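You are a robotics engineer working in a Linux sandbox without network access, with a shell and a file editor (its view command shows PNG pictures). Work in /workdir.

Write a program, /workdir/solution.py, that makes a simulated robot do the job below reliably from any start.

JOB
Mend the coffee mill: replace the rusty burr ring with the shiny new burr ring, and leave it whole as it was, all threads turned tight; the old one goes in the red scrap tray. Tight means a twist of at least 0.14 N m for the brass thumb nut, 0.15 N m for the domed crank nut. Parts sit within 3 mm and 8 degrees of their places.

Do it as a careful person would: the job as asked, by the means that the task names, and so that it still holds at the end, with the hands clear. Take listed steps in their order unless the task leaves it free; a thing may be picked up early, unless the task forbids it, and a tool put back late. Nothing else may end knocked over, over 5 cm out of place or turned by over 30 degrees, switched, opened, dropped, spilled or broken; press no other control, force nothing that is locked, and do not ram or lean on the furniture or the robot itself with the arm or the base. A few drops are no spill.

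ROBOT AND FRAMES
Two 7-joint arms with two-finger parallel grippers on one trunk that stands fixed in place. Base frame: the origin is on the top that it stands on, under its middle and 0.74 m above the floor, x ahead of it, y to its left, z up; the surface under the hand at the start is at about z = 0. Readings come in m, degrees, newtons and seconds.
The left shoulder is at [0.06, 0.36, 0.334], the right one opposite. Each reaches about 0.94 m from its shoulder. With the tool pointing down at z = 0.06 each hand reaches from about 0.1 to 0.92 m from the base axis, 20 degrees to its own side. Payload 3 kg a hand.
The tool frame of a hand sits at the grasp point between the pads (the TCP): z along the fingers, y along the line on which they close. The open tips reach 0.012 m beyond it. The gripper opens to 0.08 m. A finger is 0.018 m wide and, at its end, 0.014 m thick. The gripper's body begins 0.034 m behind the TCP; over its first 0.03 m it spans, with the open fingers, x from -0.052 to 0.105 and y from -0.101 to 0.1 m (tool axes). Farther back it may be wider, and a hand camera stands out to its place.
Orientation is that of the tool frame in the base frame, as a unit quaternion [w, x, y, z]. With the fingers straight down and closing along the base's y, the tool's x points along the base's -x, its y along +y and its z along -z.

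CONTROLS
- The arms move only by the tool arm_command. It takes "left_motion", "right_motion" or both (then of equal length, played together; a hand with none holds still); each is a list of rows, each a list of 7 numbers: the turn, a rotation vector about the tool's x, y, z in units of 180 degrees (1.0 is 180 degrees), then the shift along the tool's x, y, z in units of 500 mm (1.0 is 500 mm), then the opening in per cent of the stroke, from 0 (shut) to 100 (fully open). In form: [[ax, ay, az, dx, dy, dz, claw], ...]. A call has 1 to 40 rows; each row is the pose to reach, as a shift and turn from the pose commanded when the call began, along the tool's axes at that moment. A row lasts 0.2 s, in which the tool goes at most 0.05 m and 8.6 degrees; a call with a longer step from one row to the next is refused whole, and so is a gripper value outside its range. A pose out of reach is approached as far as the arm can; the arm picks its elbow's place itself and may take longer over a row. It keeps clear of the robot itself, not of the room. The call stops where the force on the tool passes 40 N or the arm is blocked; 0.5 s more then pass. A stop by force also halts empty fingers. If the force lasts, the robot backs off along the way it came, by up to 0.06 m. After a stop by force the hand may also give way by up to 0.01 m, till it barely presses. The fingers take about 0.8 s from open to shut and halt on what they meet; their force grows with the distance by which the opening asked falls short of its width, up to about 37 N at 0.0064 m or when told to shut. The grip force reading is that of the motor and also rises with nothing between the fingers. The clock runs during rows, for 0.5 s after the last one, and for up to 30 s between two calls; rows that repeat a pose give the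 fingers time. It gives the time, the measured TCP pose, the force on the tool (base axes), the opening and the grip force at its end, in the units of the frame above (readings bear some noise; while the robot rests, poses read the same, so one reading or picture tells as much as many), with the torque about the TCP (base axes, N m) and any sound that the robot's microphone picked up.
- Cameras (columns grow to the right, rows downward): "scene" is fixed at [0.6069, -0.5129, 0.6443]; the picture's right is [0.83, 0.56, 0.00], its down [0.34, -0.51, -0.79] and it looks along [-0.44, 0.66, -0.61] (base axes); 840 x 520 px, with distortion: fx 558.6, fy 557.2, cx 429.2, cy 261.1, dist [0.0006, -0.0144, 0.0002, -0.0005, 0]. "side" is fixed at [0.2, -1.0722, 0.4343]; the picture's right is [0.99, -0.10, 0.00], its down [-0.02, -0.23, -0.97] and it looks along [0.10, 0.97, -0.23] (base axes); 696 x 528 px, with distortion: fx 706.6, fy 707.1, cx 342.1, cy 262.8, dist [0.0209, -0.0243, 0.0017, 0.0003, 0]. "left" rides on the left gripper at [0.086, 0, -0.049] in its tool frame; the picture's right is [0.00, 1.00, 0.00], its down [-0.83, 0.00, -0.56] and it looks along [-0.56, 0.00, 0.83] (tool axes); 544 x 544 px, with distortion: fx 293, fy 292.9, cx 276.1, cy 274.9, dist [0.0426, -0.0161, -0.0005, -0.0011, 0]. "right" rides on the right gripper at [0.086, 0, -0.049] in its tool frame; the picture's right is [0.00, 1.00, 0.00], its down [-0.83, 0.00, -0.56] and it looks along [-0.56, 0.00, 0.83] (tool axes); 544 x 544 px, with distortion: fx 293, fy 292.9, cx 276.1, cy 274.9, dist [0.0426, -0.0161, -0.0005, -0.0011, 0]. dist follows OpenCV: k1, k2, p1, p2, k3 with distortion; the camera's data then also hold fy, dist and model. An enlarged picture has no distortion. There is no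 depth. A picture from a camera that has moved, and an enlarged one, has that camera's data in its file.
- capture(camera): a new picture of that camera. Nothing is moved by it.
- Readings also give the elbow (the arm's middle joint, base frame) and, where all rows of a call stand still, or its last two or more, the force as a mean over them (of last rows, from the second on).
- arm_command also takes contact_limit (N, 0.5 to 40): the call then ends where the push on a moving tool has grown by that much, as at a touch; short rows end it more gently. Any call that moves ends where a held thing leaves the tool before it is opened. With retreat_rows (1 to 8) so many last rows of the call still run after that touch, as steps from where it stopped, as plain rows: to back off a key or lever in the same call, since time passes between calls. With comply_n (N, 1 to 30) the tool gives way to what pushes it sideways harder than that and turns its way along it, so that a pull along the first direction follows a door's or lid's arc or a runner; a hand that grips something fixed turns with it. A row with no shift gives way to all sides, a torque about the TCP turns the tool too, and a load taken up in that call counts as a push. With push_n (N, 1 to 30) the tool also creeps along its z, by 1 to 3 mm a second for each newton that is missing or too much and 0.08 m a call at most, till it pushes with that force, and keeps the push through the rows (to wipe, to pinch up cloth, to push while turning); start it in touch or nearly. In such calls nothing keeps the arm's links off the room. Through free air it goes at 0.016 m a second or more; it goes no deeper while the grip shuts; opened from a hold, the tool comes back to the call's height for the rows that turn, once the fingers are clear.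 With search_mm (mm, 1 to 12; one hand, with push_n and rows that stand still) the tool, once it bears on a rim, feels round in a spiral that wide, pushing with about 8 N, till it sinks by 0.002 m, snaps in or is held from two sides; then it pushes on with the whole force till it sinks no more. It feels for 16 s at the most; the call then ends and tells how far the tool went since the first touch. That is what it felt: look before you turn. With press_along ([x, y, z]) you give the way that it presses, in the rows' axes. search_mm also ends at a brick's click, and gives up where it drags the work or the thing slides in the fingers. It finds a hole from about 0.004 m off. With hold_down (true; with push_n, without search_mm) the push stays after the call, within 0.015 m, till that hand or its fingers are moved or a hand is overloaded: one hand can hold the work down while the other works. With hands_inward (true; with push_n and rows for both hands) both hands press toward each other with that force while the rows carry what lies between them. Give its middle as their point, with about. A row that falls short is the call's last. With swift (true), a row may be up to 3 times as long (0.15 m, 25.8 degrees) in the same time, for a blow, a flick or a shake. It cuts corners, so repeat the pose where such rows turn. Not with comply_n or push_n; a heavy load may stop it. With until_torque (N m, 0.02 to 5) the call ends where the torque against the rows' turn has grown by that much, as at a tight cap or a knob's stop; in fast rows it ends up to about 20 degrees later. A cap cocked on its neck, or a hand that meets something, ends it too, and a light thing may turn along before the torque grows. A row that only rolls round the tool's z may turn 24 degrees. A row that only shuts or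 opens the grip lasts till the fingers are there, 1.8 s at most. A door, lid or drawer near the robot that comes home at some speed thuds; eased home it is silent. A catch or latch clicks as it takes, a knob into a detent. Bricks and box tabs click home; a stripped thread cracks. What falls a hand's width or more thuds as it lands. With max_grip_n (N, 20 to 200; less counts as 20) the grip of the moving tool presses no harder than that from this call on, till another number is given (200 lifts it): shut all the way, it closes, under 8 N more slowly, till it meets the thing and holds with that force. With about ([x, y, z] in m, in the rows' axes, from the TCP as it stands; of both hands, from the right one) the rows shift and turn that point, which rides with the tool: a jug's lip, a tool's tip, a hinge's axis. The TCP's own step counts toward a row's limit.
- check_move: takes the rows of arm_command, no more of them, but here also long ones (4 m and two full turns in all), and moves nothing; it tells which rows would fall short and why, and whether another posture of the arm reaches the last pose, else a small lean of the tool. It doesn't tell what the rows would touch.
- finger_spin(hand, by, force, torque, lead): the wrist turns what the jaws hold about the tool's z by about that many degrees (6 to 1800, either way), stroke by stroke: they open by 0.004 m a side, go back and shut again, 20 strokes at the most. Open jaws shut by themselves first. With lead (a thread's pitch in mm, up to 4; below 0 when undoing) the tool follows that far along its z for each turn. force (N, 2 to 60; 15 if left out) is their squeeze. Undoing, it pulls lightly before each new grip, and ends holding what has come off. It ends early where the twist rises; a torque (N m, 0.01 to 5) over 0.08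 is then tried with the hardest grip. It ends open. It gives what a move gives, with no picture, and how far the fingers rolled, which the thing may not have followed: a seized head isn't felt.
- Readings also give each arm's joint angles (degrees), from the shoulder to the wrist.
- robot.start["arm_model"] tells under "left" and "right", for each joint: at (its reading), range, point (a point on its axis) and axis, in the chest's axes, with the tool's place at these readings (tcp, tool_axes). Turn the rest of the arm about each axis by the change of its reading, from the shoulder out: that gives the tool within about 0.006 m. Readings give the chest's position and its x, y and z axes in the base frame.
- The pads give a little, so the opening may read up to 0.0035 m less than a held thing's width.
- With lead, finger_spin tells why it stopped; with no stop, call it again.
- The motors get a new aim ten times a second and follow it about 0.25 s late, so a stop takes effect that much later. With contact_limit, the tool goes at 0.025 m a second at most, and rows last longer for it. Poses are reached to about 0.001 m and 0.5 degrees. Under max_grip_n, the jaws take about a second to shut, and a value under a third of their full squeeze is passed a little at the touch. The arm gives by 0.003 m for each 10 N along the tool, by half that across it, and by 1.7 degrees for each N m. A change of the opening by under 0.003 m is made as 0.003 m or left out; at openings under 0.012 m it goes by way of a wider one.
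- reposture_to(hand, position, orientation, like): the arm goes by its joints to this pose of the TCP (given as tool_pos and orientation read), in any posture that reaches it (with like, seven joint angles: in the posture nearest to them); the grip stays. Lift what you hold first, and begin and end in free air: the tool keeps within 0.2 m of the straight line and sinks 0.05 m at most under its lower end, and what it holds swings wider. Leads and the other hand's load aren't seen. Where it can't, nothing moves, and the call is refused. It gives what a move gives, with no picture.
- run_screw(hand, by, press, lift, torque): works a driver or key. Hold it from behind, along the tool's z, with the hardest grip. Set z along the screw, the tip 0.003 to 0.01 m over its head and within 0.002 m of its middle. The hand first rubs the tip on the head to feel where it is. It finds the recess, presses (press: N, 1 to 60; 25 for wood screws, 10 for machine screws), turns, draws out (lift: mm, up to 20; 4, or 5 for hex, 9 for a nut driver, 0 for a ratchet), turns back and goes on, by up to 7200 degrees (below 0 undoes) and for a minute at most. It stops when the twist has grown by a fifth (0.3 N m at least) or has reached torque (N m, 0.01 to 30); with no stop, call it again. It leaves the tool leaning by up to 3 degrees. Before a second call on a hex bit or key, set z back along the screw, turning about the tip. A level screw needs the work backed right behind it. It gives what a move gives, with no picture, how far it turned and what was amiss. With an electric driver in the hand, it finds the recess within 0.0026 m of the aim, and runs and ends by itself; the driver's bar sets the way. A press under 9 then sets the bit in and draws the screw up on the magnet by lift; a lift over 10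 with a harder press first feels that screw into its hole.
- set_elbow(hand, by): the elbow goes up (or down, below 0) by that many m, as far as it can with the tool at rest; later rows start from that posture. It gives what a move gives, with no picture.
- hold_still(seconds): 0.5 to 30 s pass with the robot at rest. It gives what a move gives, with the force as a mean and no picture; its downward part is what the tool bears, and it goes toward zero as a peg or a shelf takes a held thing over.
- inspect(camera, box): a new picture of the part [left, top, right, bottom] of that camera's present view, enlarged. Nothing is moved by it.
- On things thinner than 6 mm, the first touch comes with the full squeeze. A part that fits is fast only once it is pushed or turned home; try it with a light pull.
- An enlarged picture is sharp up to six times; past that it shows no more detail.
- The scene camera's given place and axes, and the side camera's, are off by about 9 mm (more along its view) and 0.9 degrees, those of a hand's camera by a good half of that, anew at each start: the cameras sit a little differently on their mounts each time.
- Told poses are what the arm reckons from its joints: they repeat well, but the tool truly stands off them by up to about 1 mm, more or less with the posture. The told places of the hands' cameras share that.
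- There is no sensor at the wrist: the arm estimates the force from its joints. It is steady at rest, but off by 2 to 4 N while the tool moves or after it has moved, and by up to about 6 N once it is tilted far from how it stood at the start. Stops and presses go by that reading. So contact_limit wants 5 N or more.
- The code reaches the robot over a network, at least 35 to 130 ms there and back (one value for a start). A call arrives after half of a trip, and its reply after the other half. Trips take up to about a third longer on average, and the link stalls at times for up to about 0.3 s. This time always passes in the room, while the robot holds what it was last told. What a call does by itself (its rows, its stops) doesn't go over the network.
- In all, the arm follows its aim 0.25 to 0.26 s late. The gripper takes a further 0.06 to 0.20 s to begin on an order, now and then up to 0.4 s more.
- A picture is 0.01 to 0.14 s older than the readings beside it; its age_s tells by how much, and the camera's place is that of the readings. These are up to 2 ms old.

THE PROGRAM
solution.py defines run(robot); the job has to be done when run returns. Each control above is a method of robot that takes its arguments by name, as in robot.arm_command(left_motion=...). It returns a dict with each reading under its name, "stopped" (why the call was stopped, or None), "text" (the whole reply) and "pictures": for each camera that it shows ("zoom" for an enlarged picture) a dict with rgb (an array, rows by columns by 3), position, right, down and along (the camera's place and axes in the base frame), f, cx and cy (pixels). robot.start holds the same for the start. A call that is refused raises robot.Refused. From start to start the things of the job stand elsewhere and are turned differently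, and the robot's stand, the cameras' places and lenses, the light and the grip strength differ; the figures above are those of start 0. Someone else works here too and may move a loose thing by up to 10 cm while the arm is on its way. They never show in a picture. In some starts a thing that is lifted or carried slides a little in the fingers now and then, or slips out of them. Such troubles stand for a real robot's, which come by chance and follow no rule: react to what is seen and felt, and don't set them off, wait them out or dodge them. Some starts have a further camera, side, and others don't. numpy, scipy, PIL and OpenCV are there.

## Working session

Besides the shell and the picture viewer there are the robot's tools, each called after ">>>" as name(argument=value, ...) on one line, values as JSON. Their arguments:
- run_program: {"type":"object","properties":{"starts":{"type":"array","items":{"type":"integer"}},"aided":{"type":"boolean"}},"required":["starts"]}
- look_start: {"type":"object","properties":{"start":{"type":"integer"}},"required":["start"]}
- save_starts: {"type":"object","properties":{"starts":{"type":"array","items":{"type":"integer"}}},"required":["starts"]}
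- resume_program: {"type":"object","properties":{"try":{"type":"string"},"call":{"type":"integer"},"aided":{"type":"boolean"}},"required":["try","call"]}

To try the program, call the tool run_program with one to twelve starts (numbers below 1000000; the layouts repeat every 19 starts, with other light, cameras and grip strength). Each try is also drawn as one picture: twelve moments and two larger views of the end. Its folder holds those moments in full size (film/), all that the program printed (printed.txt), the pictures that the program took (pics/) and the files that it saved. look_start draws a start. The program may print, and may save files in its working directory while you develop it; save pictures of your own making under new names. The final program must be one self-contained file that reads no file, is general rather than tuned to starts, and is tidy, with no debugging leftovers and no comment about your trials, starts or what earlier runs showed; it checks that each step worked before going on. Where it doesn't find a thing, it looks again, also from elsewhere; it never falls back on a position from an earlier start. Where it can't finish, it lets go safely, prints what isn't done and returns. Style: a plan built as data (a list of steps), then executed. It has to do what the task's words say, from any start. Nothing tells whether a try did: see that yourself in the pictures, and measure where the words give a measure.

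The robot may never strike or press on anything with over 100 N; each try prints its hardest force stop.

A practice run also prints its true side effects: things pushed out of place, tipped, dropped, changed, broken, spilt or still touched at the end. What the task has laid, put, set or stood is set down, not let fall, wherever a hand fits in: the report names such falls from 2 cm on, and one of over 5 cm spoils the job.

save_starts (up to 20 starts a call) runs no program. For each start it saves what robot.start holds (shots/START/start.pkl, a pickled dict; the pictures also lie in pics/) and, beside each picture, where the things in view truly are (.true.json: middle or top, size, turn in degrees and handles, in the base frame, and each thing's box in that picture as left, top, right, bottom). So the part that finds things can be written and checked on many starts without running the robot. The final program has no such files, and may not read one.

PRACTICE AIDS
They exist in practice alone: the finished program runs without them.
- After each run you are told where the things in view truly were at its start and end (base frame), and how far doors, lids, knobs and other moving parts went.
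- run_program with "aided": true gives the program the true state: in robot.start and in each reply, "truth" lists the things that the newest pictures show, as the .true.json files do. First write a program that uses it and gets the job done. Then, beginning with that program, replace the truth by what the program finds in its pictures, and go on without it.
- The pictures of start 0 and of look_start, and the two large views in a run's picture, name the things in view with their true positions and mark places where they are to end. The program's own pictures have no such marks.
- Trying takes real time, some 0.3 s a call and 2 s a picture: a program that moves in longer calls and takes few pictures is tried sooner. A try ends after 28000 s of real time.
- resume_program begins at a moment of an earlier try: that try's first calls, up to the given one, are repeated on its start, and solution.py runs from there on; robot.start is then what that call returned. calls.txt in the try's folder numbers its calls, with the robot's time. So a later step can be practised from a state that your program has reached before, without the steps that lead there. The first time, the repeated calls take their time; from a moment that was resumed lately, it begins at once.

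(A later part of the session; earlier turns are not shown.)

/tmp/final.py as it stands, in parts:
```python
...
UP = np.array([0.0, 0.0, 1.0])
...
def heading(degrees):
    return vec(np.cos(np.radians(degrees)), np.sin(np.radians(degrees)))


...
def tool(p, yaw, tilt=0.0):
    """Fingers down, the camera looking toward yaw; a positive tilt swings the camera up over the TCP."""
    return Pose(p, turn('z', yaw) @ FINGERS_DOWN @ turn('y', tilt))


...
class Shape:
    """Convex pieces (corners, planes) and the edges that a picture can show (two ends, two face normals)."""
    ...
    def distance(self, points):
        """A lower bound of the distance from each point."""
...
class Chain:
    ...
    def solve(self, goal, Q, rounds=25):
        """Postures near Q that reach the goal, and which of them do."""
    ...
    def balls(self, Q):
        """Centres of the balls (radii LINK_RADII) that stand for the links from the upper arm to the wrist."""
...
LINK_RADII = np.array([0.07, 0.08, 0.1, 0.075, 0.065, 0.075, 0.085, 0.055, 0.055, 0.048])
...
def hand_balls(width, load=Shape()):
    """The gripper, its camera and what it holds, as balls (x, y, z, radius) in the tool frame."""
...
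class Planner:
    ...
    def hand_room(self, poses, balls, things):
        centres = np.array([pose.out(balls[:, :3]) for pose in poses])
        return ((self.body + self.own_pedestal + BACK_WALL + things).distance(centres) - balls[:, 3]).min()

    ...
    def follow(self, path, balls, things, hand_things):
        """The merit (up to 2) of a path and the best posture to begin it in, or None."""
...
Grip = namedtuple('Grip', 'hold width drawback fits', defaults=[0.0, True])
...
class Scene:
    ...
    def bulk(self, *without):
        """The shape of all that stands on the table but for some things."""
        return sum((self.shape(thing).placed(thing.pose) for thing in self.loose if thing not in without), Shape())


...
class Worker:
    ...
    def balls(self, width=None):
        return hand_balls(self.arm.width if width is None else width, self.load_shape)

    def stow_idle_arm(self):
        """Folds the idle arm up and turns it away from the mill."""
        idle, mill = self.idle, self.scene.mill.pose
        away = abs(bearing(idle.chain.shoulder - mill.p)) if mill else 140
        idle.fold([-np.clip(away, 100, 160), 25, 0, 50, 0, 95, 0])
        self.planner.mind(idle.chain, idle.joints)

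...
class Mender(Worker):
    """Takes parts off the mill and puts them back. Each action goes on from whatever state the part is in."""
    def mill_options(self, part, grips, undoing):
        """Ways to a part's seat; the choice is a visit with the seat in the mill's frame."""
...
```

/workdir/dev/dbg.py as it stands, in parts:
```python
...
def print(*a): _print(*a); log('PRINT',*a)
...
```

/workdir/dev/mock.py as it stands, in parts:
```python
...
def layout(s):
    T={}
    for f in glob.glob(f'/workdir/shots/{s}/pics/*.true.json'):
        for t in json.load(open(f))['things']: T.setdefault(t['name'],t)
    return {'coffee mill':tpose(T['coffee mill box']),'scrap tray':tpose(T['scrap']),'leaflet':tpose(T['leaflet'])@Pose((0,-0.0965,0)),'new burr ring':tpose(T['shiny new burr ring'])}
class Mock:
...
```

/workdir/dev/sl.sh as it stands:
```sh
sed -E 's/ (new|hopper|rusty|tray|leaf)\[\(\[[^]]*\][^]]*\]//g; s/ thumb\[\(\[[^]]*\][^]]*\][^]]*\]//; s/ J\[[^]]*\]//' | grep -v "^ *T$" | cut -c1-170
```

```bash
cd /workdir; grep -n "STEP\|PRINT\|REFUSED\|CHECK\|force\b" runs/042_start11/log.txt | cut -c1-220 | tail -20; awk '/STEP scrap/{f=1} f' runs/042_start11/log.txt | bash dev/sl.sh | head -30; echo; grep -n "push\|stopped\|force on\|40 N" runs/042_start4/log.txt | cut -c1-300
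```

```text
201:    #137 t310.8 Rarm12 p[0.2561, 0.1249, 0.0135] F[-1.4, -0.5, 0.6] Tz-0.04 w0.0212 g36.0 J[67, 32, 0, 130, 0, 18, -22] stopped in row 12 (right hand): the force on the tool changed by as much as was asked; the comma
207:STEP lay_aside second thumb nut call 140 t313.2
268:STEP lay_aside hopper call 178 t440.0
300:    #202 t478.2 Rarm12 p[0.4241, -0.1525, 0.0568] F[0.9, 0.4, -1.3] Tz0.03 w0.0637 g35.8 J[30, 15, 0, 152, 0, 14, -30] stopped in row 12 (right hand): the force on the tool changed by as much as was asked; the comman
308:STEP scrap rusty burr ring call 206 t482.1
315:  CHECK right hand would fall short: row 3, 4 (row 3: the arm would meet the robot's body; short by 0.022 m and 0.0 degrees; another posture of the arm reaches the last pose)
316:PRINT scrap the rusty burr ring: the hand finds no way there
320:STEP scrap rusty burr ring call 213 t491.9
326:  CHECK right hand would fall short: row 3, 4 (row 3: the arm would meet the robot's body; short by 0.022 m and 0.0 degrees; another posture of the arm reaches the last pose)
327:PRINT scrap the rusty burr ring: the hand finds no way there
331:STEP scrap rusty burr ring call 219 t498.0
337:  CHECK right hand would fall short: row 3, 4 (row 3: the arm would meet the robot's body; short by 0.022 m and 0.0 degrees; another posture of the arm reaches the last pose)
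338:PRINT scrap the rusty burr ring: the hand finds no way there
342:STEP scrap rusty burr ring call 225 t504.1
348:  CHECK right hand would fall short: row 3, 4 (row 3: the arm would meet the robot's body; short by 0.022 m and 0.0 degrees; another posture of the arm reaches the last pose)
349:PRINT scrap the rusty burr ring: the hand finds no way there
353:STEP scrap rusty burr ring call 231 t510.3
359:  CHECK right hand would fall short: row 3, 4 (row 3: the arm would meet the robot's body; short by 0.022 m and 0.0 degrees; another posture of the arm reaches the last pose)
360:PRINT scrap the rusty burr ring: the hand finds no way there
365:PRINT Not done: scrap the rusty burr ring; fit the new burr ring; fit the hopper; screw on the first thumb nut; screw on the second thumb nut; fit the crank; screw on the domed nut; turn back the crank; tighten the d
STEP scrap rusty burr ring call 206 t482.1
  take_off rusty burr ring 
  travel  merit 1.24 to (0.2709,0.3434,0.2600|48.1,135.0) end (0.2709,0.3434,0.2600|48.1,135.0) q[ 72.  26.  -0. 104. -67.  18. -97.]
    #207 t483.9 Rarm4 p[0.4237, -0.1522, 0.2605] F[-1.0, 0.2, 0.1] Tz0.12 w0.0777 g0.0  
    #208 t485.1 Rarm3 p[0.424, -0.1534, 0.3806] F[-0.5, 1.1, -0.2] Tz0.23 w0.0777 g0.1  
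    #209 t487.9 Rrep0 p[0.2702, 0.3437, 0.3802] F[-1.4, 1.7, -1.4] Tz0.06 w0.0777 g0.0  
    #210 t489.2 Rarm3 p[0.2707, 0.3434, 0.2607] F[-2.3, 1.6, -0.1] Tz0.06 w0.0777 g0.1  
  CHECK right hand would fall short: row 3, 4 (row 3: the arm would meet the robot's body; short by 0.022 m and 0.0 degrees; another posture of the arm reaches the last p
PRINT scrap the rusty burr ring: the hand finds no way there
  recover  
    #212 t490.1 Rarm1 p[0.2704, 0.3431, 0.2599] F[-2.2, 1.4, -0.4] Tz0.04 w0.0777 g0.0  
    #213 t491.9 Rarm6 p[0.271, 0.3431, 0.2803] F[-2.3, 1.6, -1.2] Tz-0.02 w0.0777 g0.1  
STEP scrap rusty burr ring call 213 t491.9
  take_off rusty burr ring 
  travel  merit 1.24 to (0.2709,0.3434,0.2600|48.1,135.0) end (0.2709,0.3434,0.2600|48.1,135.0) q[ 72.  26.  -0. 104. -67.  18. -97.]
    #214 t493.2 Rarm3 p[0.2713, 0.343, 0.3795] F[-2.3, 2.1, -1.0] Tz-0.12 w0.0777 g0.1  
    #215 t494.1 Rrep0 p[0.271, 0.3432, 0.3794] F[-2.3, 2.1, -1.0] Tz-0.13 w0.0777 g0.1  
    #216 t495.3 Rarm3 p[0.2707, 0.3438, 0.2604] F[-1.7, 2.0, -0.5] Tz-0.09 w0.0777 g0.0  
  CHECK right hand would fall short: row 3, 4 (row 3: the arm would meet the robot's body; short by 0.022 m and 0.0 degrees; another posture of the arm reaches the last p
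PRINT scrap the rusty burr ring: the hand finds no way there
  recover  
    #218 t496.2 Rarm1 p[0.2711, 0.3435, 0.2602] F[-1.6, 1.9, -0.5] Tz-0.07 w0.0777 g0.0  
    #219 t498.0 Rarm6 p[0.2707, 0.3434, 0.2796] F[-0.9, 2.1, -1.6] Tz-0.14 w0.0777 g0.0  
STEP scrap rusty burr ring call 219 t498.0
  take_off rusty burr ring 
  travel  merit 1.24 to (0.2709,0.3434,0.2600|48.1,135.0) end (0.2709,0.3434,0.2600|48.1,135.0) q[ 72.  26.  -0. 104. -67.  18. -97.]
    #220 t499.4 Rarm3 p[0.2705, 0.3434, 0.3799] F[-1.7, 1.6, 0.3] Tz-0.16 w0.0777 g0.1  
    #221 t500.2 Rrep0 p[0.2703, 0.3436, 0.3797] F[-1.5, 1.5, 0.4] Tz-0.14 w0.0777 g0.0  
    #222 t501.4 Rarm3 p[0.2709, 0.344, 0.2602] F[-1.9, 1.9, 0.4] Tz-0.01 w0.0777 g0.1  
  CHECK right hand would fall short: row 3, 4 (row 3: the arm would meet the robot's body; short by 0.022 m and 0.0 degrees; another posture of the arm reaches the last p

106:    #73 t148.2 Rarm1 p[0.3399, 0.1724, 0.0125] F[-1.3, -2.3, -0.1] Tz-0.06 w0.0374 g0.0 J[56, 40, 6, 113, -8, 27, -22] stopped in row 1 (right hand): the force on the tool passed its limit at 40 N (the readings are from after the stop); the commanded pose is now the measured one 
205:    #137 t310.1 Rarm12 p[0.3644, 0.1002, 0.0134] F[-1.4, -0.9, -0.4] Tz0.0 w0.0209 g33.2 J[52, 35, 4, 124, -6, 22, 0] stopped in row 12 (right hand): the force on the tool changed by as much as was asked; the commanded pose now lies on the row's line, as far along as the tool got 
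499:    #338 t681.1 Rarm11 p[0.2048, 0.0214, 0.1595] F[-2.5, -0.4, -1.7] Tz0.0 w0.0637 g32.9 J[55, -5, 14, 154, 2, 31, 66] stopped in row 5 (right hand): the force on the tool changed by as much as was asked; the commanded pose now lies on the row's line, as far along as the tool got 
501:    #339 t682.5 Rarm10 p[0.2043, 0.0213, 0.1585] F[-2.8, -0.5, -2.7] Tz0.03 w0.0637 g33.4 J[55, -5, 15, 154, 2, 31, 67] stopped in row 4 (right hand): the force on the tool changed by as much as was asked; the commanded pose now lies on the row's line, as far along as the tool got 
507:    #342 t689.7 Rarm3 p[0.2043, 0.0209, 0.145] F[0.0, -0.6, -3.1] Tz-0.19 w0.0637 g33.0 J[55, -3, 15, 155, 0, 28, 68] stopped in row 3 (right hand): it sank and bears again, or is held from two sides; the commanded pose is now the measured one 
551:    #377 t730.2 Rarm9 p[0.264, -0.0122, 0.1143] F[-1.5, 0.0, -1.7] Tz0.05 w0.0209 g32.7 J[54, 2, 5, 156, 0, 22, -139] stopped in row 9 (right hand): the force on the tool changed by as much as was asked; the commanded pose now lies on the row's line, as far along as the tool got 
578:    #392 t832.0 Rfin0 p[0.2655, -0.0124, 0.1141] F[0.4, -1.3, -1.4] Tz-0.03 w0.0338 g0.1 J[24, 3, 35, 156, -4, 22, -107] the twist at the wrist rose to the torque asked for fingers rolled: 1.0 | strokes: 2 | stopped: the twist at the wrist rose to the torque asked for
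627:    #431 t881.6 Rarm9 p[0.1465, 0.054, 0.114] F[-1.2, -1.1, 0.1] Tz0.25 w0.0209 g32.6 J[61, 5, 17, 152, -4, 23, -118] stopped in row 9 (right hand): the force on the tool changed by as much as was asked; the commanded pose now lies on the row's line, as far along as the tool got 
655:    #446 t984.4 Rfin0 p[0.1483, 0.0525, 0.1134] F[0.5, -0.4, -2.0] Tz-0.1 w0.0338 g0.0 J[32, 7, 44, 152, -11, 23, -80] the twist at the wrist rose to the torque asked for fingers rolled: 1.0 | strokes: 2 | stopped: the twist at the wrist rose to the torque asked for
709:    #485 t1038.1 Rarm20 p[0.202, 0.0205, 0.1737] F[-1.6, -1.9, 0.2] Tz-0.02 w0.0198 g32.7 J[116, -11, -49, 154, -15, 34, -190] stopped in row 14 (right hand): the force on the tool changed by as much as was asked; the commanded pose now lies on the row's line, as far along as the tool got 
711:    #486 t1039.4 Rarm9 p[0.202, 0.0204, 0.1734] F[-1.9, -1.0, -0.7] Tz-0.07 w0.0198 g32.9 J[116, -11, -48, 154, -14, 34, -190] stopped in row 4 (right hand): the force on the tool changed by as much as was asked; the commanded pose now lies on the row's line, as far along as the tool got 
716:    #489 t1047.3 Rarm3 p[0.2011, 0.0193, 0.1614] F[0.7, -0.9, -1.0] Tz-0.1 w0.0198 g32.3 J[116, -9, -48, 156, -14, 30, -190] stopped in row 3 (right hand): it sank and bears again, or is held from two sides; the commanded pose is now the measured one 
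787:    #538 t1179.8 Rfin0 p[0.2017, 0.0204, 0.1743] F[-0.8, -1.7, -0.9] Tz-0.12 w0.0356 g0.1 J[61, -8, 9, 154, 3, 34, -42] the twist at the wrist rose to the torque asked for fingers rolled: 0.0 | strokes: 2 | stopped: the twist at the wrist rose to the torque asked for
846:    #588 t1263.2 Rfin0 p[0.202, 0.0198, 0.1742] F[0.0, 0.2, -1.5] Tz-0.04 w0.036 g0.0 J[57, -8, 13, 155, 3, 33, -42] the twist at the wrist rose to the torque asked for fingers rolled: 0.0 | strokes: 2 | stopped: the twist at the wrist rose to the torque asked for
```

View /workdir/runs/042_start4/film.png

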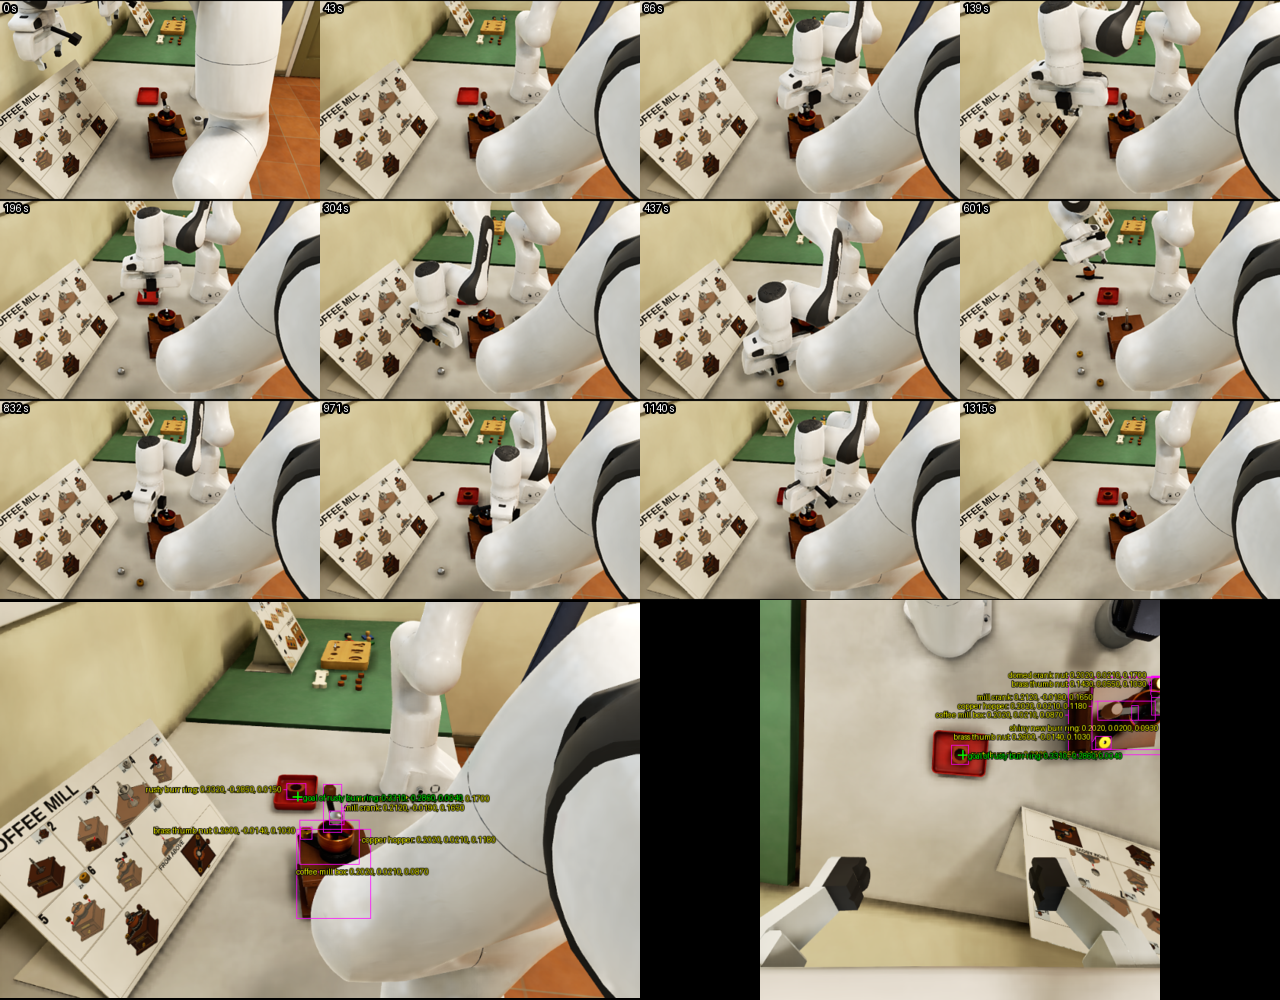

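```bash
cd /workdir; sed -n 92,116p runs/042_start4/log.txt | bash dev/sl.sh; echo; cat dev/res.py; echo; cat dev/mock.py | head -80
```

```text
    #65 t136.9 Rarm2 p[0.2064, 0.0202, 0.2597] F[-0.1, 0.3, -3.0] Tz-0.1 w0.0234 g32.8  
        T dome[([0.206, 0.02, 0.256], -80.0, 0)]
    #66 t138.8 Rrep0 p[0.3404, 0.1724, 0.26] F[-0.6, -2.3, -2.7] Tz-0.03 w0.0234 g32.6  
        T dome[([0.341, 0.172, 0.257], -121.0, 0)]
    #67 t139.6 Rarm1 p[0.3398, 0.172, 0.2603] F[-0.5, -1.8, -2.6] Tz-0.03 w0.0234 g32.9  
        T dome[([0.34, 0.172, 0.257], -121.0, 0)]
  =check_load  domed nut  inside [ 0.4 -0.  -0.1][ 0.  0. -0.] seen [-0.1  0.2 -0.7][ 0.1 -0.  -0. ] ([69], 0.83)
    #70 t141.9 Rarm5 p[0.34, 0.1722, 0.0733] F[0.5, -0.2, -2.8] Tz0.09 w0.0234 g33.4  
        T dome[([0.34, 0.172, 0.07], -121.0, 0)]
    #71 t144.3 Rarm9 p[0.3402, 0.1729, 0.031] F[-0.3, -0.7, -1.3] Tz0.02 w0.0234 g32.8  
        T dome[([0.34, 0.173, 0.028], -121.0, 0)]
    #72 t147.2 Rarm12 p[0.3399, 0.1726, 0.013] F[-1.6, -2.5, 1.1] Tz0.03 w0.0234 g32.5  
        T dome[([0.34, 0.172, 0.01], -121.0, 0)]
  =lower  err [-0.1  0.2 -0.2] F[-1.6 -2.5  1.1] domed nut
    #73 t148.2 Rarm1 p[0.3399, 0.1724, 0.0125] F[-1.3, -2.3, -0.1] Tz-0.06 w0.0374 g0.0 stopped in row 1 (right hand): the force on the tool passed its limit at 40 N (the
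        T dome[([0.34, 0.173, 0.01], -121.0, 0)]
    #74 t149.3 Rarm3 p[0.3403, 0.1723, 0.0721] F[-1.5, -1.3, -1.1] Tz0.0 w0.0374 g0.0  
  =best_match domed nut (0.3401,0.1726,0.0000|90.2,0.0) ([75], 0.79) was (0.3399,0.1722,0.0000|90.2,0.0)
STEP lay_aside crank call 75 t149.3
  take_off crank 
  travel  merit 1.72 to (0.2064,0.0201,0.2600|29.4,180.0) end (0.2064,0.0201,0.2600|89.4,180.0) q[ 104.  -22.  -35.  150.  -17.   50. -128.]
    #76 t151.4 Rarm5 p[0.3399, 0.1724, 0.2604] F[0.5, -0.5, -2.4] Tz-0.23 w0.0374 g0.0  
    #77 t154.6 Rrep0 p[0.2063, 0.0205, 0.2598] F[-1.0, -0.7, -0.8] Tz-0.15 w0.0374 g0.0  
    #78 t155.4 Rarm1 p[0.2064, 0.0205, 0.2599] F[-1.0, -0.6, -1.1] Tz-0.17 w0.0374 g0.0  
    #80 t156.4 Rarm2 p[0.2064, 0.0205, 0.2599] F[-1.0, -0.7, -1.1] Tz-0.17 w0.0374 g0.1  

import sys,base64,zlib,subprocess
run,call,x=sys.argv[1:4]
blob=base64.b64encode(zlib.compress(open(f'/workdir/runs/{run}/state_{call}.pkl','rb').read())).decode()
src=f'''
import base64,zlib
_STATE=pickle.loads(zlib.decompress(base64.b64decode("{blob}")))
class Resumed:
    def __init__(s,robot):
        s._r=robot; s.start=dict(robot.hold_still(seconds=0.5)); s.start.update(_STATE['model'])
        s.start['pictures']={{h:robot.capture(camera=h)['pictures'][h] for h in ('left','right')}}; s.Refused=robot.Refused
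    def __getattr__(s,n): return getattr(s._r,n)
def restore(R):
    m=Mender(R); D=_STATE; P=lambda x:x and Pose(*x)
    for n,t in D['things'].items():
        x=m.scene.things[n]; x.fitted,x.rise,x.known,x.met,x.pose=t['fitted'],t['rise'],t['known'],t['met'],P(t['pose'])
    m.arm.mount=P(D['mount']); m.arm.opening=D['opening']; m.bare=np.unpackbits(D['bare'])[:m.bare.size].reshape(m.bare.shape)>0
    m.planner.mind(m.idle.chain,m.idle.joints); _S['mender']=m; m.arm.calibrated=True
    if D['load']:
        n,h,g,i,s=D['load']; m.load=Load(m.scene.things[n],Grip(P(h),*g),P(i),P(s))
    return m
def go_on(m,R,first=None,last=None):
    global PLAN,Mender
    PLAN=PLAN[_STATE['step'] if first is None else first:last]; K=Mender
    class Again(K):
        def __new__(c,r): return m
    Mender=Again
    _run(R)
def run(robot):
    R=Spy(Resumed(robot))
    try: main(restore(R),R)
    except Exception: print('EXC',traceback.format_exc()[-900:])
    log('END',_S['t'],_S['calls']); pickle.dump(dict(views=_S['views'],matches=_M),open('dbg.pkl','wb'))
'''+open(x).read()
open('/tmp/extra.py','w').write(src); subprocess.run(['/workdir/dev/mk.sh','/tmp/extra.py'])

import sys,json,glob,pickle,time,os
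os.environ['OMP_NUM_THREADS']='1'; os.environ['OPENBLAS_NUM_THREADS']='1'
exec(open('/workdir/dev/vlib.py').read())
def layout(s):
    T={}
    for f in glob.glob(f'/workdir/shots/{s}/pics/*.true.json'):
        for t in json.load(open(f))['things']: T.setdefault(t['name'],t)
    return {'coffee mill':tpose(T['coffee mill box']),'scrap tray':tpose(T['scrap']),'leaflet':tpose(T['leaflet'])@Pose((0,-0.0965,0)),'new burr ring':tpose(T['shiny new burr ring'])}
class Mock:
    class Refused(Exception): pass
    def __init__(s,n):
        s.start=pickle.load(open(f'/workdir/shots/{n}/start.pkl','rb')); s.st=dict(s.start); s.t=0; s.W=0.02; s.pics=0
        s.K={h:Chain(s.start,h) for h in('left','right')}; s.q={h:np.radians(s.start[h+'_joint angles'])[None] for h in s.K}
        s.aim={h:Pose(*[x[0] for x in s.K[h].forward(s.q[h])[:2]]) for h in s.K}; s.minslack=99
    def reply(s,h,stop=None):
        P=s.aim[h]; x,y,z,w=Rotation.from_matrix(P.R).as_quat(); s.st.update({h+'_tool_pos':P.p,h+'_orientation':[w,x,y,z],h+'_joint angles':np.degrees(s.q[h][0]),'stopped':None,'text':stop or ''}); return s.st
    def arm_command(s,contact_limit=None,push_n=0,search_mm=0,press_along=0,**k):
        (key,rows),=k.items(); h=key[:-7]; a=s.aim[h]; assert 1<=len(rows)<=40
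        for r in rows:
            P=a.nudged(np.r_[np.array(r[3:6])*.5,np.array(r[:3])*np.pi]); d=s.aim[h].inv()@P
            assert np.linalg.norm(d.p)<=0.05 and s.aim[h].angle_to(P)<=(24 if np.abs(np.r_[d.p[:2],d.R[:2,2]]).max()<1e-6 else 8.6),(d.p,s.aim[h].angle_to(P))
            q,ok=s.K[h].solve(P,s.q[h],15)
            if not ok[0]: print('     OUT OF REACH',P.p.round(3),round(P.yaw),np.degrees(s.q[h]).round()); return s.reply(h,'out of reach')
            s.q[h]=q; s.aim[h]=P; s.t+=0.2; s.st[h+'_gripper_width']=r[6]*0.0008 or s.W
        s.t+=0.6; return s.reply(h)
    def check_move(s,**k): return {'text':''}
    def reposture_to(s,hand,position,orientation,like):
        w,x,y,z=orientation; s.aim[hand]=Pose(position,Rotation.from_quat([x,y,z,w]).as_matrix()); s.q[hand]=np.radians(like)[None]; s.t+=3.5; return s.reply(hand)
    def inspect(s,camera,box):
        assert min(box)>=0 and max(box)<=544; s.pics+=1
        c=s.aim[camera]@NOMINAL_MOUNT
        return {'pictures':{'zoom':dict(rgb=np.full((544,544,3),150,np.uint8),f=293,cx=272,cy=272,position=c.p,right=c.R[:,0],down=c.R[:,1],along=c.R[:,2])}}
def trial(n,L,verbose=False):
    R=Mock(n); g=globals(); merits=[]; parks=[]; rooms=[]
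    def fake(views,shape,pose,*a,**k):
        for v in views: v.mount=Pose(NOMINAL_MOUNT.p,NOMINAL_MOUNT.R)
        return pose,0.7
    g['match']=fake
    Worker.guesses=lambda s,t:[L[t.name]]
    Worker.best_match=lambda s,t,v,gs,r:(gs[0],0.7)
    def close_on(s,part,grip,pose): R.W=grip.width; return _close(s,part,grip,pose)
    def travel(s,route):
        merits.append((round(float(route.merit),2),s.arm.side[0]+' '+cur[0]))
        if verbose: print('    ',s.arm.side[0],cur[0],round(route.merit,2),route.path[-1].p.round(3),round(route.path[-1].yaw),np.degrees(route.posture).round())
        return _travel(s,route)
    def swing(s,goal,j):
        if s is M.arm: rooms.append((round(float(M.planner.swing_room(s.joints,j,M.balls(),M.scene.bulk())),3),round(float(M.planner.swing_room(s.joints,j,M.balls(),Shape())),3),cur[0]))
        return _swing(s,goal,j)
    Mender.close_on=close_on; Worker.travel=travel; Arm.swing=swing
    Arm.resists=lambda s,t:True
    yaws=iter([0,-9,3,-3,0]*3); Mender.misfit=lambda s,p,l:(_misfit(s,p,l),standing(0*UP,next(yaws) if p.name=='crank' else 0))[1]
    M=Mender(R); cur=['']; t0=time.time()
    for words,action,name in PLAN:
        cur[0]=f'{words.split()[0]} {name}'
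        try: action(M,*[M.scene.things[name]] if name else [])
        except Trouble as e: print('FAIL',n,cur[0],e); break
        if name and action is Mender.lay_aside: parks.append(M.scene.things[name].pose.p[:2].round(2).tolist())
        if not name: M.bare&=(PLAN_GRID[...,0]<0.67)&(PLAN_GRID[...,1]>-0.52)
    print(n,f'sim {R.t:.0f}s cpu {time.time()-t0:.0f}s pics {R.pics} swings {len(merits)} left {sum(m[1][0]=="l" for m in merits)}',sorted(merits)[:3],min(rooms),flush=True); return M
_misfit=Mender.misfit; _close=Mender.close_on; _travel=Worker.travel; _swing=Arm.swing
if __name__=='__main__':
    for n in map(int,sys.argv[1].split(',')): trial(n,layout(n),len(sys.argv)>2)
```

```bash
cd /workdir; for s in 4 6 14; do echo == $s; grep -n "STEP\|PRINT\|REFUSED\|CHECK\|  use\|misfit\|feel_in\|resists\|=lower" runs/042_start$s/log.txt | cut -c1-170 ; done
```

```text
== 4
1:STEP survey  call 0 t0
51:STEP lay_aside domed nut call 39 t46.6
105:  =lower  err [-0.1  0.2 -0.2] F[-1.6 -2.5  1.1] domed nut
110:STEP lay_aside crank call 75 t149.3
145:  =lower  err [0.  0.4 0.2] F[-0.9 -1.4  1.8] crank
150:STEP lay_aside first thumb nut call 102 t186.2
207:  =lower  err [ 0.3  0.1 -0. ] F[-1.4 -0.9 -0.4] first thumb nut
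211:STEP lay_aside second thumb nut call 140 t312.2
268:  =lower  err [-0.2  0.2 -0.4] F[-0.4 -0.2  0.7] second thumb nut
272:STEP lay_aside hopper call 178 t436.7
309:  =lower  err [ 0.3 -0.4 -0.3] F[ 0.6 -0.4 -2.5] hopper
313:STEP scrap rusty burr ring call 206 t477.2
352:  =lower  err [-0.3  0.5 -0.1] F[-1.  -0.9  1. ] rusty burr ring
357:STEP refit new burr ring call 236 t516.2
358:  use  left
404:  =lower  err [ 0.3 -0.8  2. ] F[0.2 1.8 0.9] new burr ring
409:  use  right
450:  =lower  err [-0.1  0.8 -0.6] F[-1.7  1.9 -0.2] new burr ring
457:  =misfit new burr ring [ 0.5 -0.1  1.5][-0.1  0.   0. ]
458:STEP refit hopper call 310 t638.0
503:  =lower  err [-1.4  0.4 13.5] F[-2.8 -0.5 -2.7] hopper
506:  feel_in  
515:  =misfit hopper [-0.  -0.1 -1.1][ 0.1 -0.3 -0.4]
516:STEP refit first thumb nut call 350 t695.2
553:  =lower  err [-0.9 -0.  -0.2] F[-1.5  0.  -1.7] first thumb nut
579:  =resists  0.182 True
591:  =misfit first thumb nut [0.  0.4 1.2][ 1.6 -1.7  0. ]
592:STEP refit second thumb nut call 404 t847.9
629:  =lower  err [-1.   0.3 -0.1] F[-1.2 -1.1  0.1] second thumb nut
657:  =resists  0.182 True
671:  =misfit second thumb nut [-0.6  0.2  2.6][-2.1  1.   0. ]
672:STEP refit crank call 458 t1001.7
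712:  =lower  err [-0.4 -0.2 12.6] F[-1.9 -1.  -0.7] crank
715:  feel_in  
725:  =misfit crank [ 0.1 -0.7  0.5][ 0.2  2.2 -0.3]
726:STEP refit domed nut call 497 t1052.7
762:  =lower  err [-0.8  0.5  0.2] F[-5.8  1.2  0.3] domed nut
789:  =resists  0.195 True
803:  =misfit domed nut [-0.1 -0.   0.4][-0.3  0.1 -0. ]
804:STEP square_up crank call 550 t1196.1
811:  =misfit crank [-0.1  0.   0.2][ 0.1 -0.2 -9.3]
824:  =misfit crank [-0.7  0.4  2. ][0.  0.6 3. ]
825:STEP refit domed nut call 570 t1223.0
848:  =resists  0.195 True
862:  =misfit domed nut [0.1 0.3 0.4][-0.2  0.  -0. ]
863:STEP square_up crank call 600 t1279.5
870:  =misfit crank [-0.4  0.3  1.5][ 0.5  0.3 -2.6]
883:  =misfit crank [-0.5  0.4  1.8][-0.3  0.7 -0.3]
884:STEP scrap rusty burr ring call 620 t1304.2
897:PRINT The mill is mended.
== 6
1:STEP survey  call 0 t0
52:STEP lay_aside domed nut call 39 t45.6
106:  =lower  err [ 0.5  0.1 -0.8] F[-1.7 -0.2  0.9] domed nut
110:STEP lay_aside crank call 75 t147.7
145:  =lower  err [ 0.6 -0.1 -0.1] F[-0.3 -0.8  3.2] crank
150:STEP lay_aside first thumb nut call 102 t185.7
208:  =lower  err [ 0.1 -0.2 -0.2] F[-1.1  0.6  1.9] first thumb nut
212:STEP lay_aside second thumb nut call 140 t310.8
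270:  =lower  err [ 0.1 -0.1 -0.8] F[-0.4 -0.2 -0.9] second thumb nut
274:STEP lay_aside hopper call 178 t436.4
309:  =lower  err [ 0.2 -0.  -0.5] F[-0.8  0.  -1.4] hopper
313:STEP scrap rusty burr ring call 205 t477.3
352:  =lower  err [-0.3 -0.1 -0.6] F[ 0.2 -0.8 -1.8] rusty burr ring
356:STEP refit new burr ring call 235 t516.0
357:  use  left
401:  =lower  err [ 0.3  0.4 -0.9] F[ 1.  -3.7  1.1] new burr ring
406:  use  right
443:  =lower  err [-0.1  0.1  0.1] F[-1.8 -0.2  2.1] new burr ring
483:  =lower  err [-0.4 -0.  -0.8] F[-1.5 -1.6 -0.7] new burr ring
489:  =misfit new burr ring [-0.7 -0.2  1.9][-0.   0.4 -0.3]
490:STEP refit hopper call 333 t669.3
531:  =lower  err [-0.4 -0.1  0.2] F[-1.4 -1.  -0.5] hopper
538:  =misfit hopper [-0.1  0.3 -1.1][0.1 0.1 0.2]
539:STEP refit first thumb nut call 369 t724.3
577:  =lower  err [-0.9 -0.   0.3] F[-0.9  0.3  0. ] first thumb nut
603:  =resists  0.182 True
615:  =misfit first thumb nut [0.1 0.2 1.2][ 1.9 -1.3 -0. ]
616:STEP refit second thumb nut call 423 t879.1
655:  =lower  err [-0.2  0.3  5. ] F[-1.4 -1.8 -0.9] second thumb nut
659:  feel_in  
688:  =resists  0.182 True
701:  =misfit second thumb nut [-0.1  0.3  1.8][-1.3  0.3 -0. ]
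702:STEP refit crank call 481 t1044.0
741:  =lower  err [ 0.2 -0.1 13.3] F[-2.  -0.7  0.6] crank
744:  feel_in  
754:  =misfit crank [-0.2 -0.2  1.5][-1.1  3.3 -0.5]
755:STEP refit domed nut call 520 t1093.8
793:  =lower  err [-0.8 -0.1  0.7] F[-5.4 -1.8  4.3] domed nut
819:  =resists  0.195 True
833:  =misfit domed nut [ 0.1 -0.   0.3][0.1 0.2 0. ]
834:STEP square_up crank call 573 t1232.9
841:  =misfit crank [ 0.  -0.1  0.1][-0.3 -0.2 -9.8]
854:  =misfit crank [ 0.2 -0.2 -0. ][-0.5 -0.1  3.1]
855:STEP refit domed nut call 593 t1260.6
877:  =resists  0.195 True
891:  =misfit domed nut [ 0.1 -0.2  0.3][-0.2  0.1 -0. ]
892:STEP square_up crank call 623 t1318.3
899:  =misfit crank [ 0.1 -0.1  0.2][-0.3 -0.3 -1.8]
900:STEP scrap rusty burr ring call 631 t1325.0
913:PRINT The mill is mended.
== 14
1:STEP survey  call 0 t0
52:STEP lay_aside domed nut call 39 t45.9
106:  =lower  err [ 0.3  0.2 -0.3] F[0.1 0.1 1.6] domed nut
112:STEP lay_aside crank call 75 t146.3
145:  =lower  err [-0.  -0.3 -0.3] F[-0.4  0.1  0.2] crank
150:STEP lay_aside first thumb nut call 102 t179.0
208:  =lower  err [ 0.1  0.3 -0.2] F[-1.7  0.6  0.8] first thumb nut
212:STEP lay_aside second thumb nut call 140 t304.5
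272:  =lower  err [ 0.1  0.1 -0.2] F[-0.7 -1.2  1.6] second thumb nut
276:STEP lay_aside hopper call 180 t469.2
310:  =lower  err [-0.2 -0.2  0.1] F[-0.4 -2.1  0. ] hopper
314:STEP scrap rusty burr ring call 207 t507.5
352:  =lower  err [-0.   0.5  1.5] F[-0.6 -3.1  5.9] rusty burr ring
357:STEP refit new burr ring call 237 t547.6
358:  use  left
385:PRINT fit the new burr ring: the new burr ring is not where it was
408:  use  right
412:STEP refit new burr ring call 282 t618.6
413:  use  left
452:  =lower  err [-0.1 -0.5 -0.1] F[-1.7 -0.9 -0.3] new burr ring
456:  use  right
494:  =lower  err [ 0.3 -0.9 -0.2] F[-0.5 -1.4  2.5] new burr ring
535:  =lower  err [0.2 0.2 1.3] F[-0.9  1.1  4.7] new burr ring
542:  =misfit new burr ring [-0.3  0.1  1.2][-0.2  0.5 -0.4]
543:STEP refit hopper call 374 t765.3
581:  =lower  err [-0.2 -0.2 -0.3] F[-0.6  0.2  0.1] hopper
588:  =misfit hopper [-0.1  0.4 -1. ][ 0.2 -0.1 -0.6]
589:STEP refit first thumb nut call 410 t816.8
628:  =lower  err [0.6 1.  5.9] F[ 0.1 -0.1  0.1] first thumb nut
631:  feel_in  
661:  =resists  0.182 True
674:  =misfit first thumb nut [0.1 0.  1.7][ 1.7 -1.3 -0. ]
675:STEP refit second thumb nut call 468 t977.3
714:  =lower  err [0.1 0.9 6.3] F[ 0.  -0.3 -0.1] second thumb nut
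717:  feel_in  
749:  =resists  0.182 True
762:  =misfit second thumb nut [0.1 0.2 1.2][-0.6 -0.1 -0. ]
763:STEP refit crank call 527 t1183.4
802:  =lower  err [-0.2 -0.1  0. ] F[-2.1 -0.6  2.1] crank
810:  =misfit crank [-0.2 -0.4  0.7][-0.7  2.3  0. ]
811:STEP refit domed nut call 563 t1228.3
849:  =lower  err [-0.3 -0.3  0.4] F[ 0.   0.5 -1.2] domed nut
876:  =resists  0.195 True
889:  =misfit domed nut [0.1 0.1 0.3][ 0.2  0.2 -0. ]
890:STEP square_up crank call 616 t1365.0
897:  =misfit crank [-0.1  0.3  0.7][ -0.2  -0.1 -10.1]
911:  =misfit crank [-0.5  0.3  1.3][-0.1  0.6  2.7]
912:STEP refit domed nut call 636 t1392.1
935:  =resists  0.195 True
948:  =misfit domed nut [0.2 0.1 0.4][0.2 0.1 0. ]
949:STEP square_up crank call 666 t1447.5
956:  =misfit crank [-0.2  0.5  0.9][-0.   0.1 -3.6]
970:  =misfit crank [-0.6  0.5  1.5][ 0.1  0.7 -0.3]
971:STEP scrap rusty burr ring call 686 t1472.2
984:PRINT The mill is mended.
```

```bash
cd /workdir; sed -n 357,412p runs/042_start14/log.txt | cut -c1-200 | grep -v "^ *#.*arm\|^ *#.*rep"; grep -n "new\[" runs/042_start14/log.txt | head -5 | cut -c1-200; cat dev/v.py; cat dev/vlib.py
```

```text
STEP refit new burr ring call 237 t547.6
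  use  left
  calibrate  
  travel  merit 1.85 to (0.1694,0.0282,0.2400|78.2,180.0) end (0.1694,0.0282,0.2400|-141.8,180.0) q[ 72. -28.   0. 161.   0.  46. -30.]
  =calibrate  (0.1694,0.0282,0.0000|-64.0,0.0) [ 0.7  0.3 11.6][-0.   0.  -0.1] ([248, 250, 252], 0.77)
  pick_up new burr ring 
  travel  merit 1.63 to (0.0298,-0.1002,0.2600|-91.0,158.0) end (0.0298,-0.1002,0.2600|-91.0,158.0) q[  50.    4.   44.  123.   -2.   76. -176.]
        T new[([0.045, -0.137, 0.011], -48.0, 0)]
        T new[([0.048, -0.144, 0.011], -49.0, 0)]
  =best_match new burr ring (0.0312,-0.0998,0.0000|137.7,0.0) ([260], 0.09) was (0.0298,-0.1002,0.0000|134.0,0.0)
  =best_match new burr ring (0.0308,-0.0911,0.0000|136.1,0.0) ([260], 0.1) was (0.0298,-0.1002,0.0000|134.0,0.0)
PRINT fit the new burr ring: the new burr ring is not where it was
  recover  
        T new[([0.061, -0.178, 0.011], -50.0, 0)]
  find new burr ring 
  travel  merit 1.96 to (0.0889,-0.0898,0.4600|-170.0,158.0) end (0.0889,-0.0898,0.4600|-170.0,158.0) q[ 77. -20.  -0. 123.  22.  79.  83.]
  =best_match new burr ring (0.0314,-0.1015,0.0000|-88.1,0.0) ([269], 0.01) was (0.0298,-0.1002,0.0000|134.0,0.0)
  travel  merit 1.96 to (0.0889,-0.0898,0.4600|-170.0,158.0) end (0.0889,-0.0898,0.4600|-170.0,158.0) q[ 77. -20.  -0. 123.  22.  79.  83.]
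  =guesses new burr ring ['(0.0600,-0.1760,0.0000|0.0,0.0)', '(0.7480,-0.2480,0.0000|0.0,0.0)', '(0.7480,-0.1960,0.0000|0.0,0.0)']
  travel  merit 1.95 to (0.1191,-0.1656,0.4600|-170.0,158.0) end (0.1191,-0.1656,0.4600|-170.0,158.0) q[ 73.  -6.   2. 108.  23.  80.  81.]
  =best_match new burr ring (0.0608,-0.1767,0.0000|129.9,0.0) ([279], 0.68) was (0.0298,-0.1002,0.0000|134.0,0.0)
  use  right
STEP refit new burr ring call 282 t618.6
3:        T box[([0.171, 0.028, 0.087], -64.0, 0)] new[([0.031, -0.101, 0.011], -47.0, 0)] hopper[([0.171, 0.028, 0.118], -19.0, 0)] crank[([0.189, -0.009, 0.166], -64.0, 0)] thumb[([0.235, 0.006, 0.1
381:        T new[([0.045, -0.137, 0.011], -48.0, 0)]
382:        T new[([0.048, -0.144, 0.011], -49.0, 0)]
388:        T new[([0.061, -0.178, 0.011], -50.0, 0)]
429:        T new[([0.062, -0.178, 0.011], -50.0, 0)]
import sys
exec(open('/workdir/dev/vlib.py').read())
run=sys.argv[1]; D,view=load_run('/workdir/runs/'+run); ims=[]
for no in map(int,sys.argv[2].split(',')):
    v=view(no); m=[m for m in D['matches'] if no in m['views']]
    if not m: ims.append(overlay(v,[],1.0)); continue
    m=m[-1]; S=scene_of(m); t=S.things[m['name']]
    P=v.tool@Pose(*m['pose']) if m['kind']=='hand' else Pose(*m['pose'])
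    im=overlay(v,[S.shape(t).placed(P)],1.0); cv2.putText(im,f"{no} {m['name']} {m['support']}",(5,20),0,0.6,(0,255,255),2); ims.append(im)
sheet(ims,min(3,len(ims)))
import glob,json,pickle,time,os
for _f in sorted(glob.glob('/workdir/dev/a[0-9]_*.py')): exec(compile(open(_f).read(),_f,'exec'))
def load_views(f,tags=None):
    out=[]
    for v in pickle.load(open(f,'rb')):
        if tags and v['tag'] not in tags: continue
        p=dict(v['pic'])
        if 'dist' in p:
            p['rgb']=cv2.undistort(p['rgb'],np.array([[p['f'],0,p['cx']],[0,p['fy'],p['cy']],[0,0,1]]),np.array(p['dist']))
        w=View(p,finger_shape(v['width']),NOMINAL_MOUNT); w.tag=v['tag']; w.truth=v.get('truth',[]); out.append(w)
    return out
def png_view(f,width,mount=NOMINAL_MOUNT):
    p=json.load(open(f.replace('.png','.json'))); p['rgb']=cv2.imread(f)[...,::-1].copy()
    if 'dist' in p: p['rgb']=cv2.undistort(p['rgb'],np.array([[p['f'],0,p['cx']],[0,p['fy'],p['cy']],[0,0,1]]),np.array(p['dist']))
    return View(p,finger_shape(width),mount)
def overlay(view,shapes,scale=1.5,gamma=0.7):
    im=cv2.resize((255*(view.image/255)**gamma).astype(np.uint8)[...,::-1],None,fx=scale,fy=scale,interpolation=cv2.INTER_CUBIC).copy()
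    allS=sum(shapes,Shape())
    for s in shapes:
        pts,_=view.outline(s,allS,spacing=4)
        for u in view.pixels(pts): cv2.circle(im,(int(round(((u[0]+.5)*scale-.5)*16)),int(round(((u[1]+.5)*scale-.5)*16))),12,(0,255,0),-1,cv2.LINE_AA,4)
    return im
def sheet(ims,cols,f='/tmp/m.png'):
    ims=list(ims)+[np.zeros_like(ims[0])]*(-len(ims)%cols)
    cv2.imwrite(f,np.vstack([np.hstack(ims[i:i+cols]) for i in range(0,len(ims),cols)]))
def ortho(view,pose,half,n=700,grid=0.005,gamma=0.7):
    g=(np.arange(n)-n/2)*2*half/n; X,Y=np.meshgrid(g,-g); P=pose.out(np.stack([X,Y,0*X],-1))
    im=cv2.remap((255*(view.image/255)**gamma).astype(np.uint8)[...,::-1],view.pixels(P).astype(np.float32),None,cv2.INTER_CUBIC).copy()
    k=int(half/grid)
    for i in range(-k,k+1):
        u=int(round(n/2+i*grid*n/2/half))
        for j in range(-k,k+1): cv2.circle(im,(u,int(round(n/2+j*grid*n/2/half))),2 if i*j==0 else 1,(0,255,0),-1)
        if i%2==0: cv2.putText(im,f'{i*grid*1000:.0f}',(u-8,12),0,0.4,(255,255,0),1)
    return im
def mill_truth(views):
    for v in views:
        for t in v.truth:
            if t['name']=='coffee mill box': return standing(vec(*t['centre'][:2]),t['yaw'])
def mdesc(m):
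    d=NOMINAL_MOUNT.inv()@m; return f'{(d.p*1000).round(2)} {np.degrees(rotvec(d.R)).round(2)}'
def whole():
    return BOX+HOPPER.placed(standing(0.09*UP,45))+THUMB_NUT.at(*STUDS[0][:2],0.095)+THUMB_NUT.at(*STUDS[1][:2],0.095)+CRANK.at(0,0,0.147)+DOME_NUT.at(0,0,0.161)
def truth_of(run):
    T={}
    for v in pickle.load(open(f'{run}/views.pkl','rb')):
        for t in v['truth']: T[t['name']]=t
    s=run.split('start')[1]
    for f in glob.glob(f'/workdir/shots/{s}/pics/*.true.json'):
        for t in json.load(open(f))['things']: T.setdefault(t['name'],t)
    return T
def tpose(t): return standing(vec(*(t.get('centre') or t['top'])[:2]),t['yaw'])
def load_run(run):
    D=pickle.load(open(f'{run}/dbg.pkl','rb')); V={v['no']:v for v in D['views']}
    def view(no):
        v=V[no]; w=png_view(sorted(glob.glob(f'{run}/pics/*_zoom.png'),key=lambda f:int(f.split('/')[-1].split('_')[0]))[list(V).index(no)],v['width'],Pose(*v['mount'])); w.truth=v['truth']; w.no=no; return w
    return D,view
def scene_of(m):
    S=Scene()
    for n,t in m['state'].items():
        x=S.things[n]; x.fitted,x.rise,x.known=t['fitted'],t['rise'],t['known']; x.pose=t['pose'] and Pose(*t['pose'])
    return S
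```

```bash
cd /workdir; cat > /tmp/t.py <<'E'
exec(open('/workdir/dev/mock.py').read().split("if __name__")[0])
R=Mock(11); M=Mender(R); L=layout(11); S=M.scene
for n,p in L.items(): S.things[n].pose=p
M.stow_idle_arm()
for n in ('domed nut','crank','first thumb nut','second thumb nut','hopper'): S.things[n].fitted=False
part=S.things['rusty burr ring']
G=[Grip(tool(0.024*UP+0.006*heading(y),y,45),0.044 if y else 0.036) for y in (0,75,105,135)]
for g in G:
  for o in M.mill_options(part,[g],True):
    f=M.planner.follow(o[1],hand_balls(g.width),S.bulk(),S.bulk(S.mill))
    down=o[1][2]
    if f:
        q,_=M.arm.chain.solve(down,f[1][None],60); b=M.arm.chain.balls(q)
        print(round(g.hold.yaw),round(down.yaw),round(f[0],2),np.degrees(q).round(),((M.planner.body.distance(b)-LINK_RADII)*1000).round(), round(M.planner.hand_room([down],hand_balls(g.width),Shape()),3))
    else: print(round(g.hold.yaw),round(down.yaw),None)
print(np.degrees(M.idle.joints))
E
python3 /tmp/t.py; grep -h "CHECK" runs/*/log.txt | sed -E 's/row [0-9, ]*//g; s/short by.*degrees//' | sort | uniq -c
```

```text
180 47 1.22 [[ 80.  43. -10.  97. -90.  12. -66.]] [[171.  69.  90. 117.  86.  80.  62.  23.  43.  48.]] 0.009
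180 -133 None
-105 122 1.86 [[69. 43.  0. 95. 75. 36. 66.]] [[181. 100.  59.  85. 124.  67.  85. 153. 132. 129.]] 0.092
-105 -58 None
-75 152 1.88 [[66. 52. -2. 78. 55. 63. 60.]] [[174. 101.  78. 112. 149.  94.  98. 211. 181. 164.]] 0.109
-75 -28 None
-45 -178 1.93 [[64. 79. -6. 27. 44. 99. 57.]] [[157. 105.  96. 119. 142. 110. 147. 232. 198. 176.]] 0.108
-45 2 None
[-160.   25.    0.   50.    0.   95.    0.]
     10   CHECK right hand would fall short: (: joint 2, 7 at its end (1 is at the shoulder); ; another posture of the arm reaches the last pose)
      6   CHECK right hand would fall short: (: joint 7 at its end (1 is at the shoulder); ; another posture of the arm reaches the last pose)
      6   CHECK right hand would fall short: (: the arm would meet the robot's body; ; another posture of the arm reaches the last pose)
```

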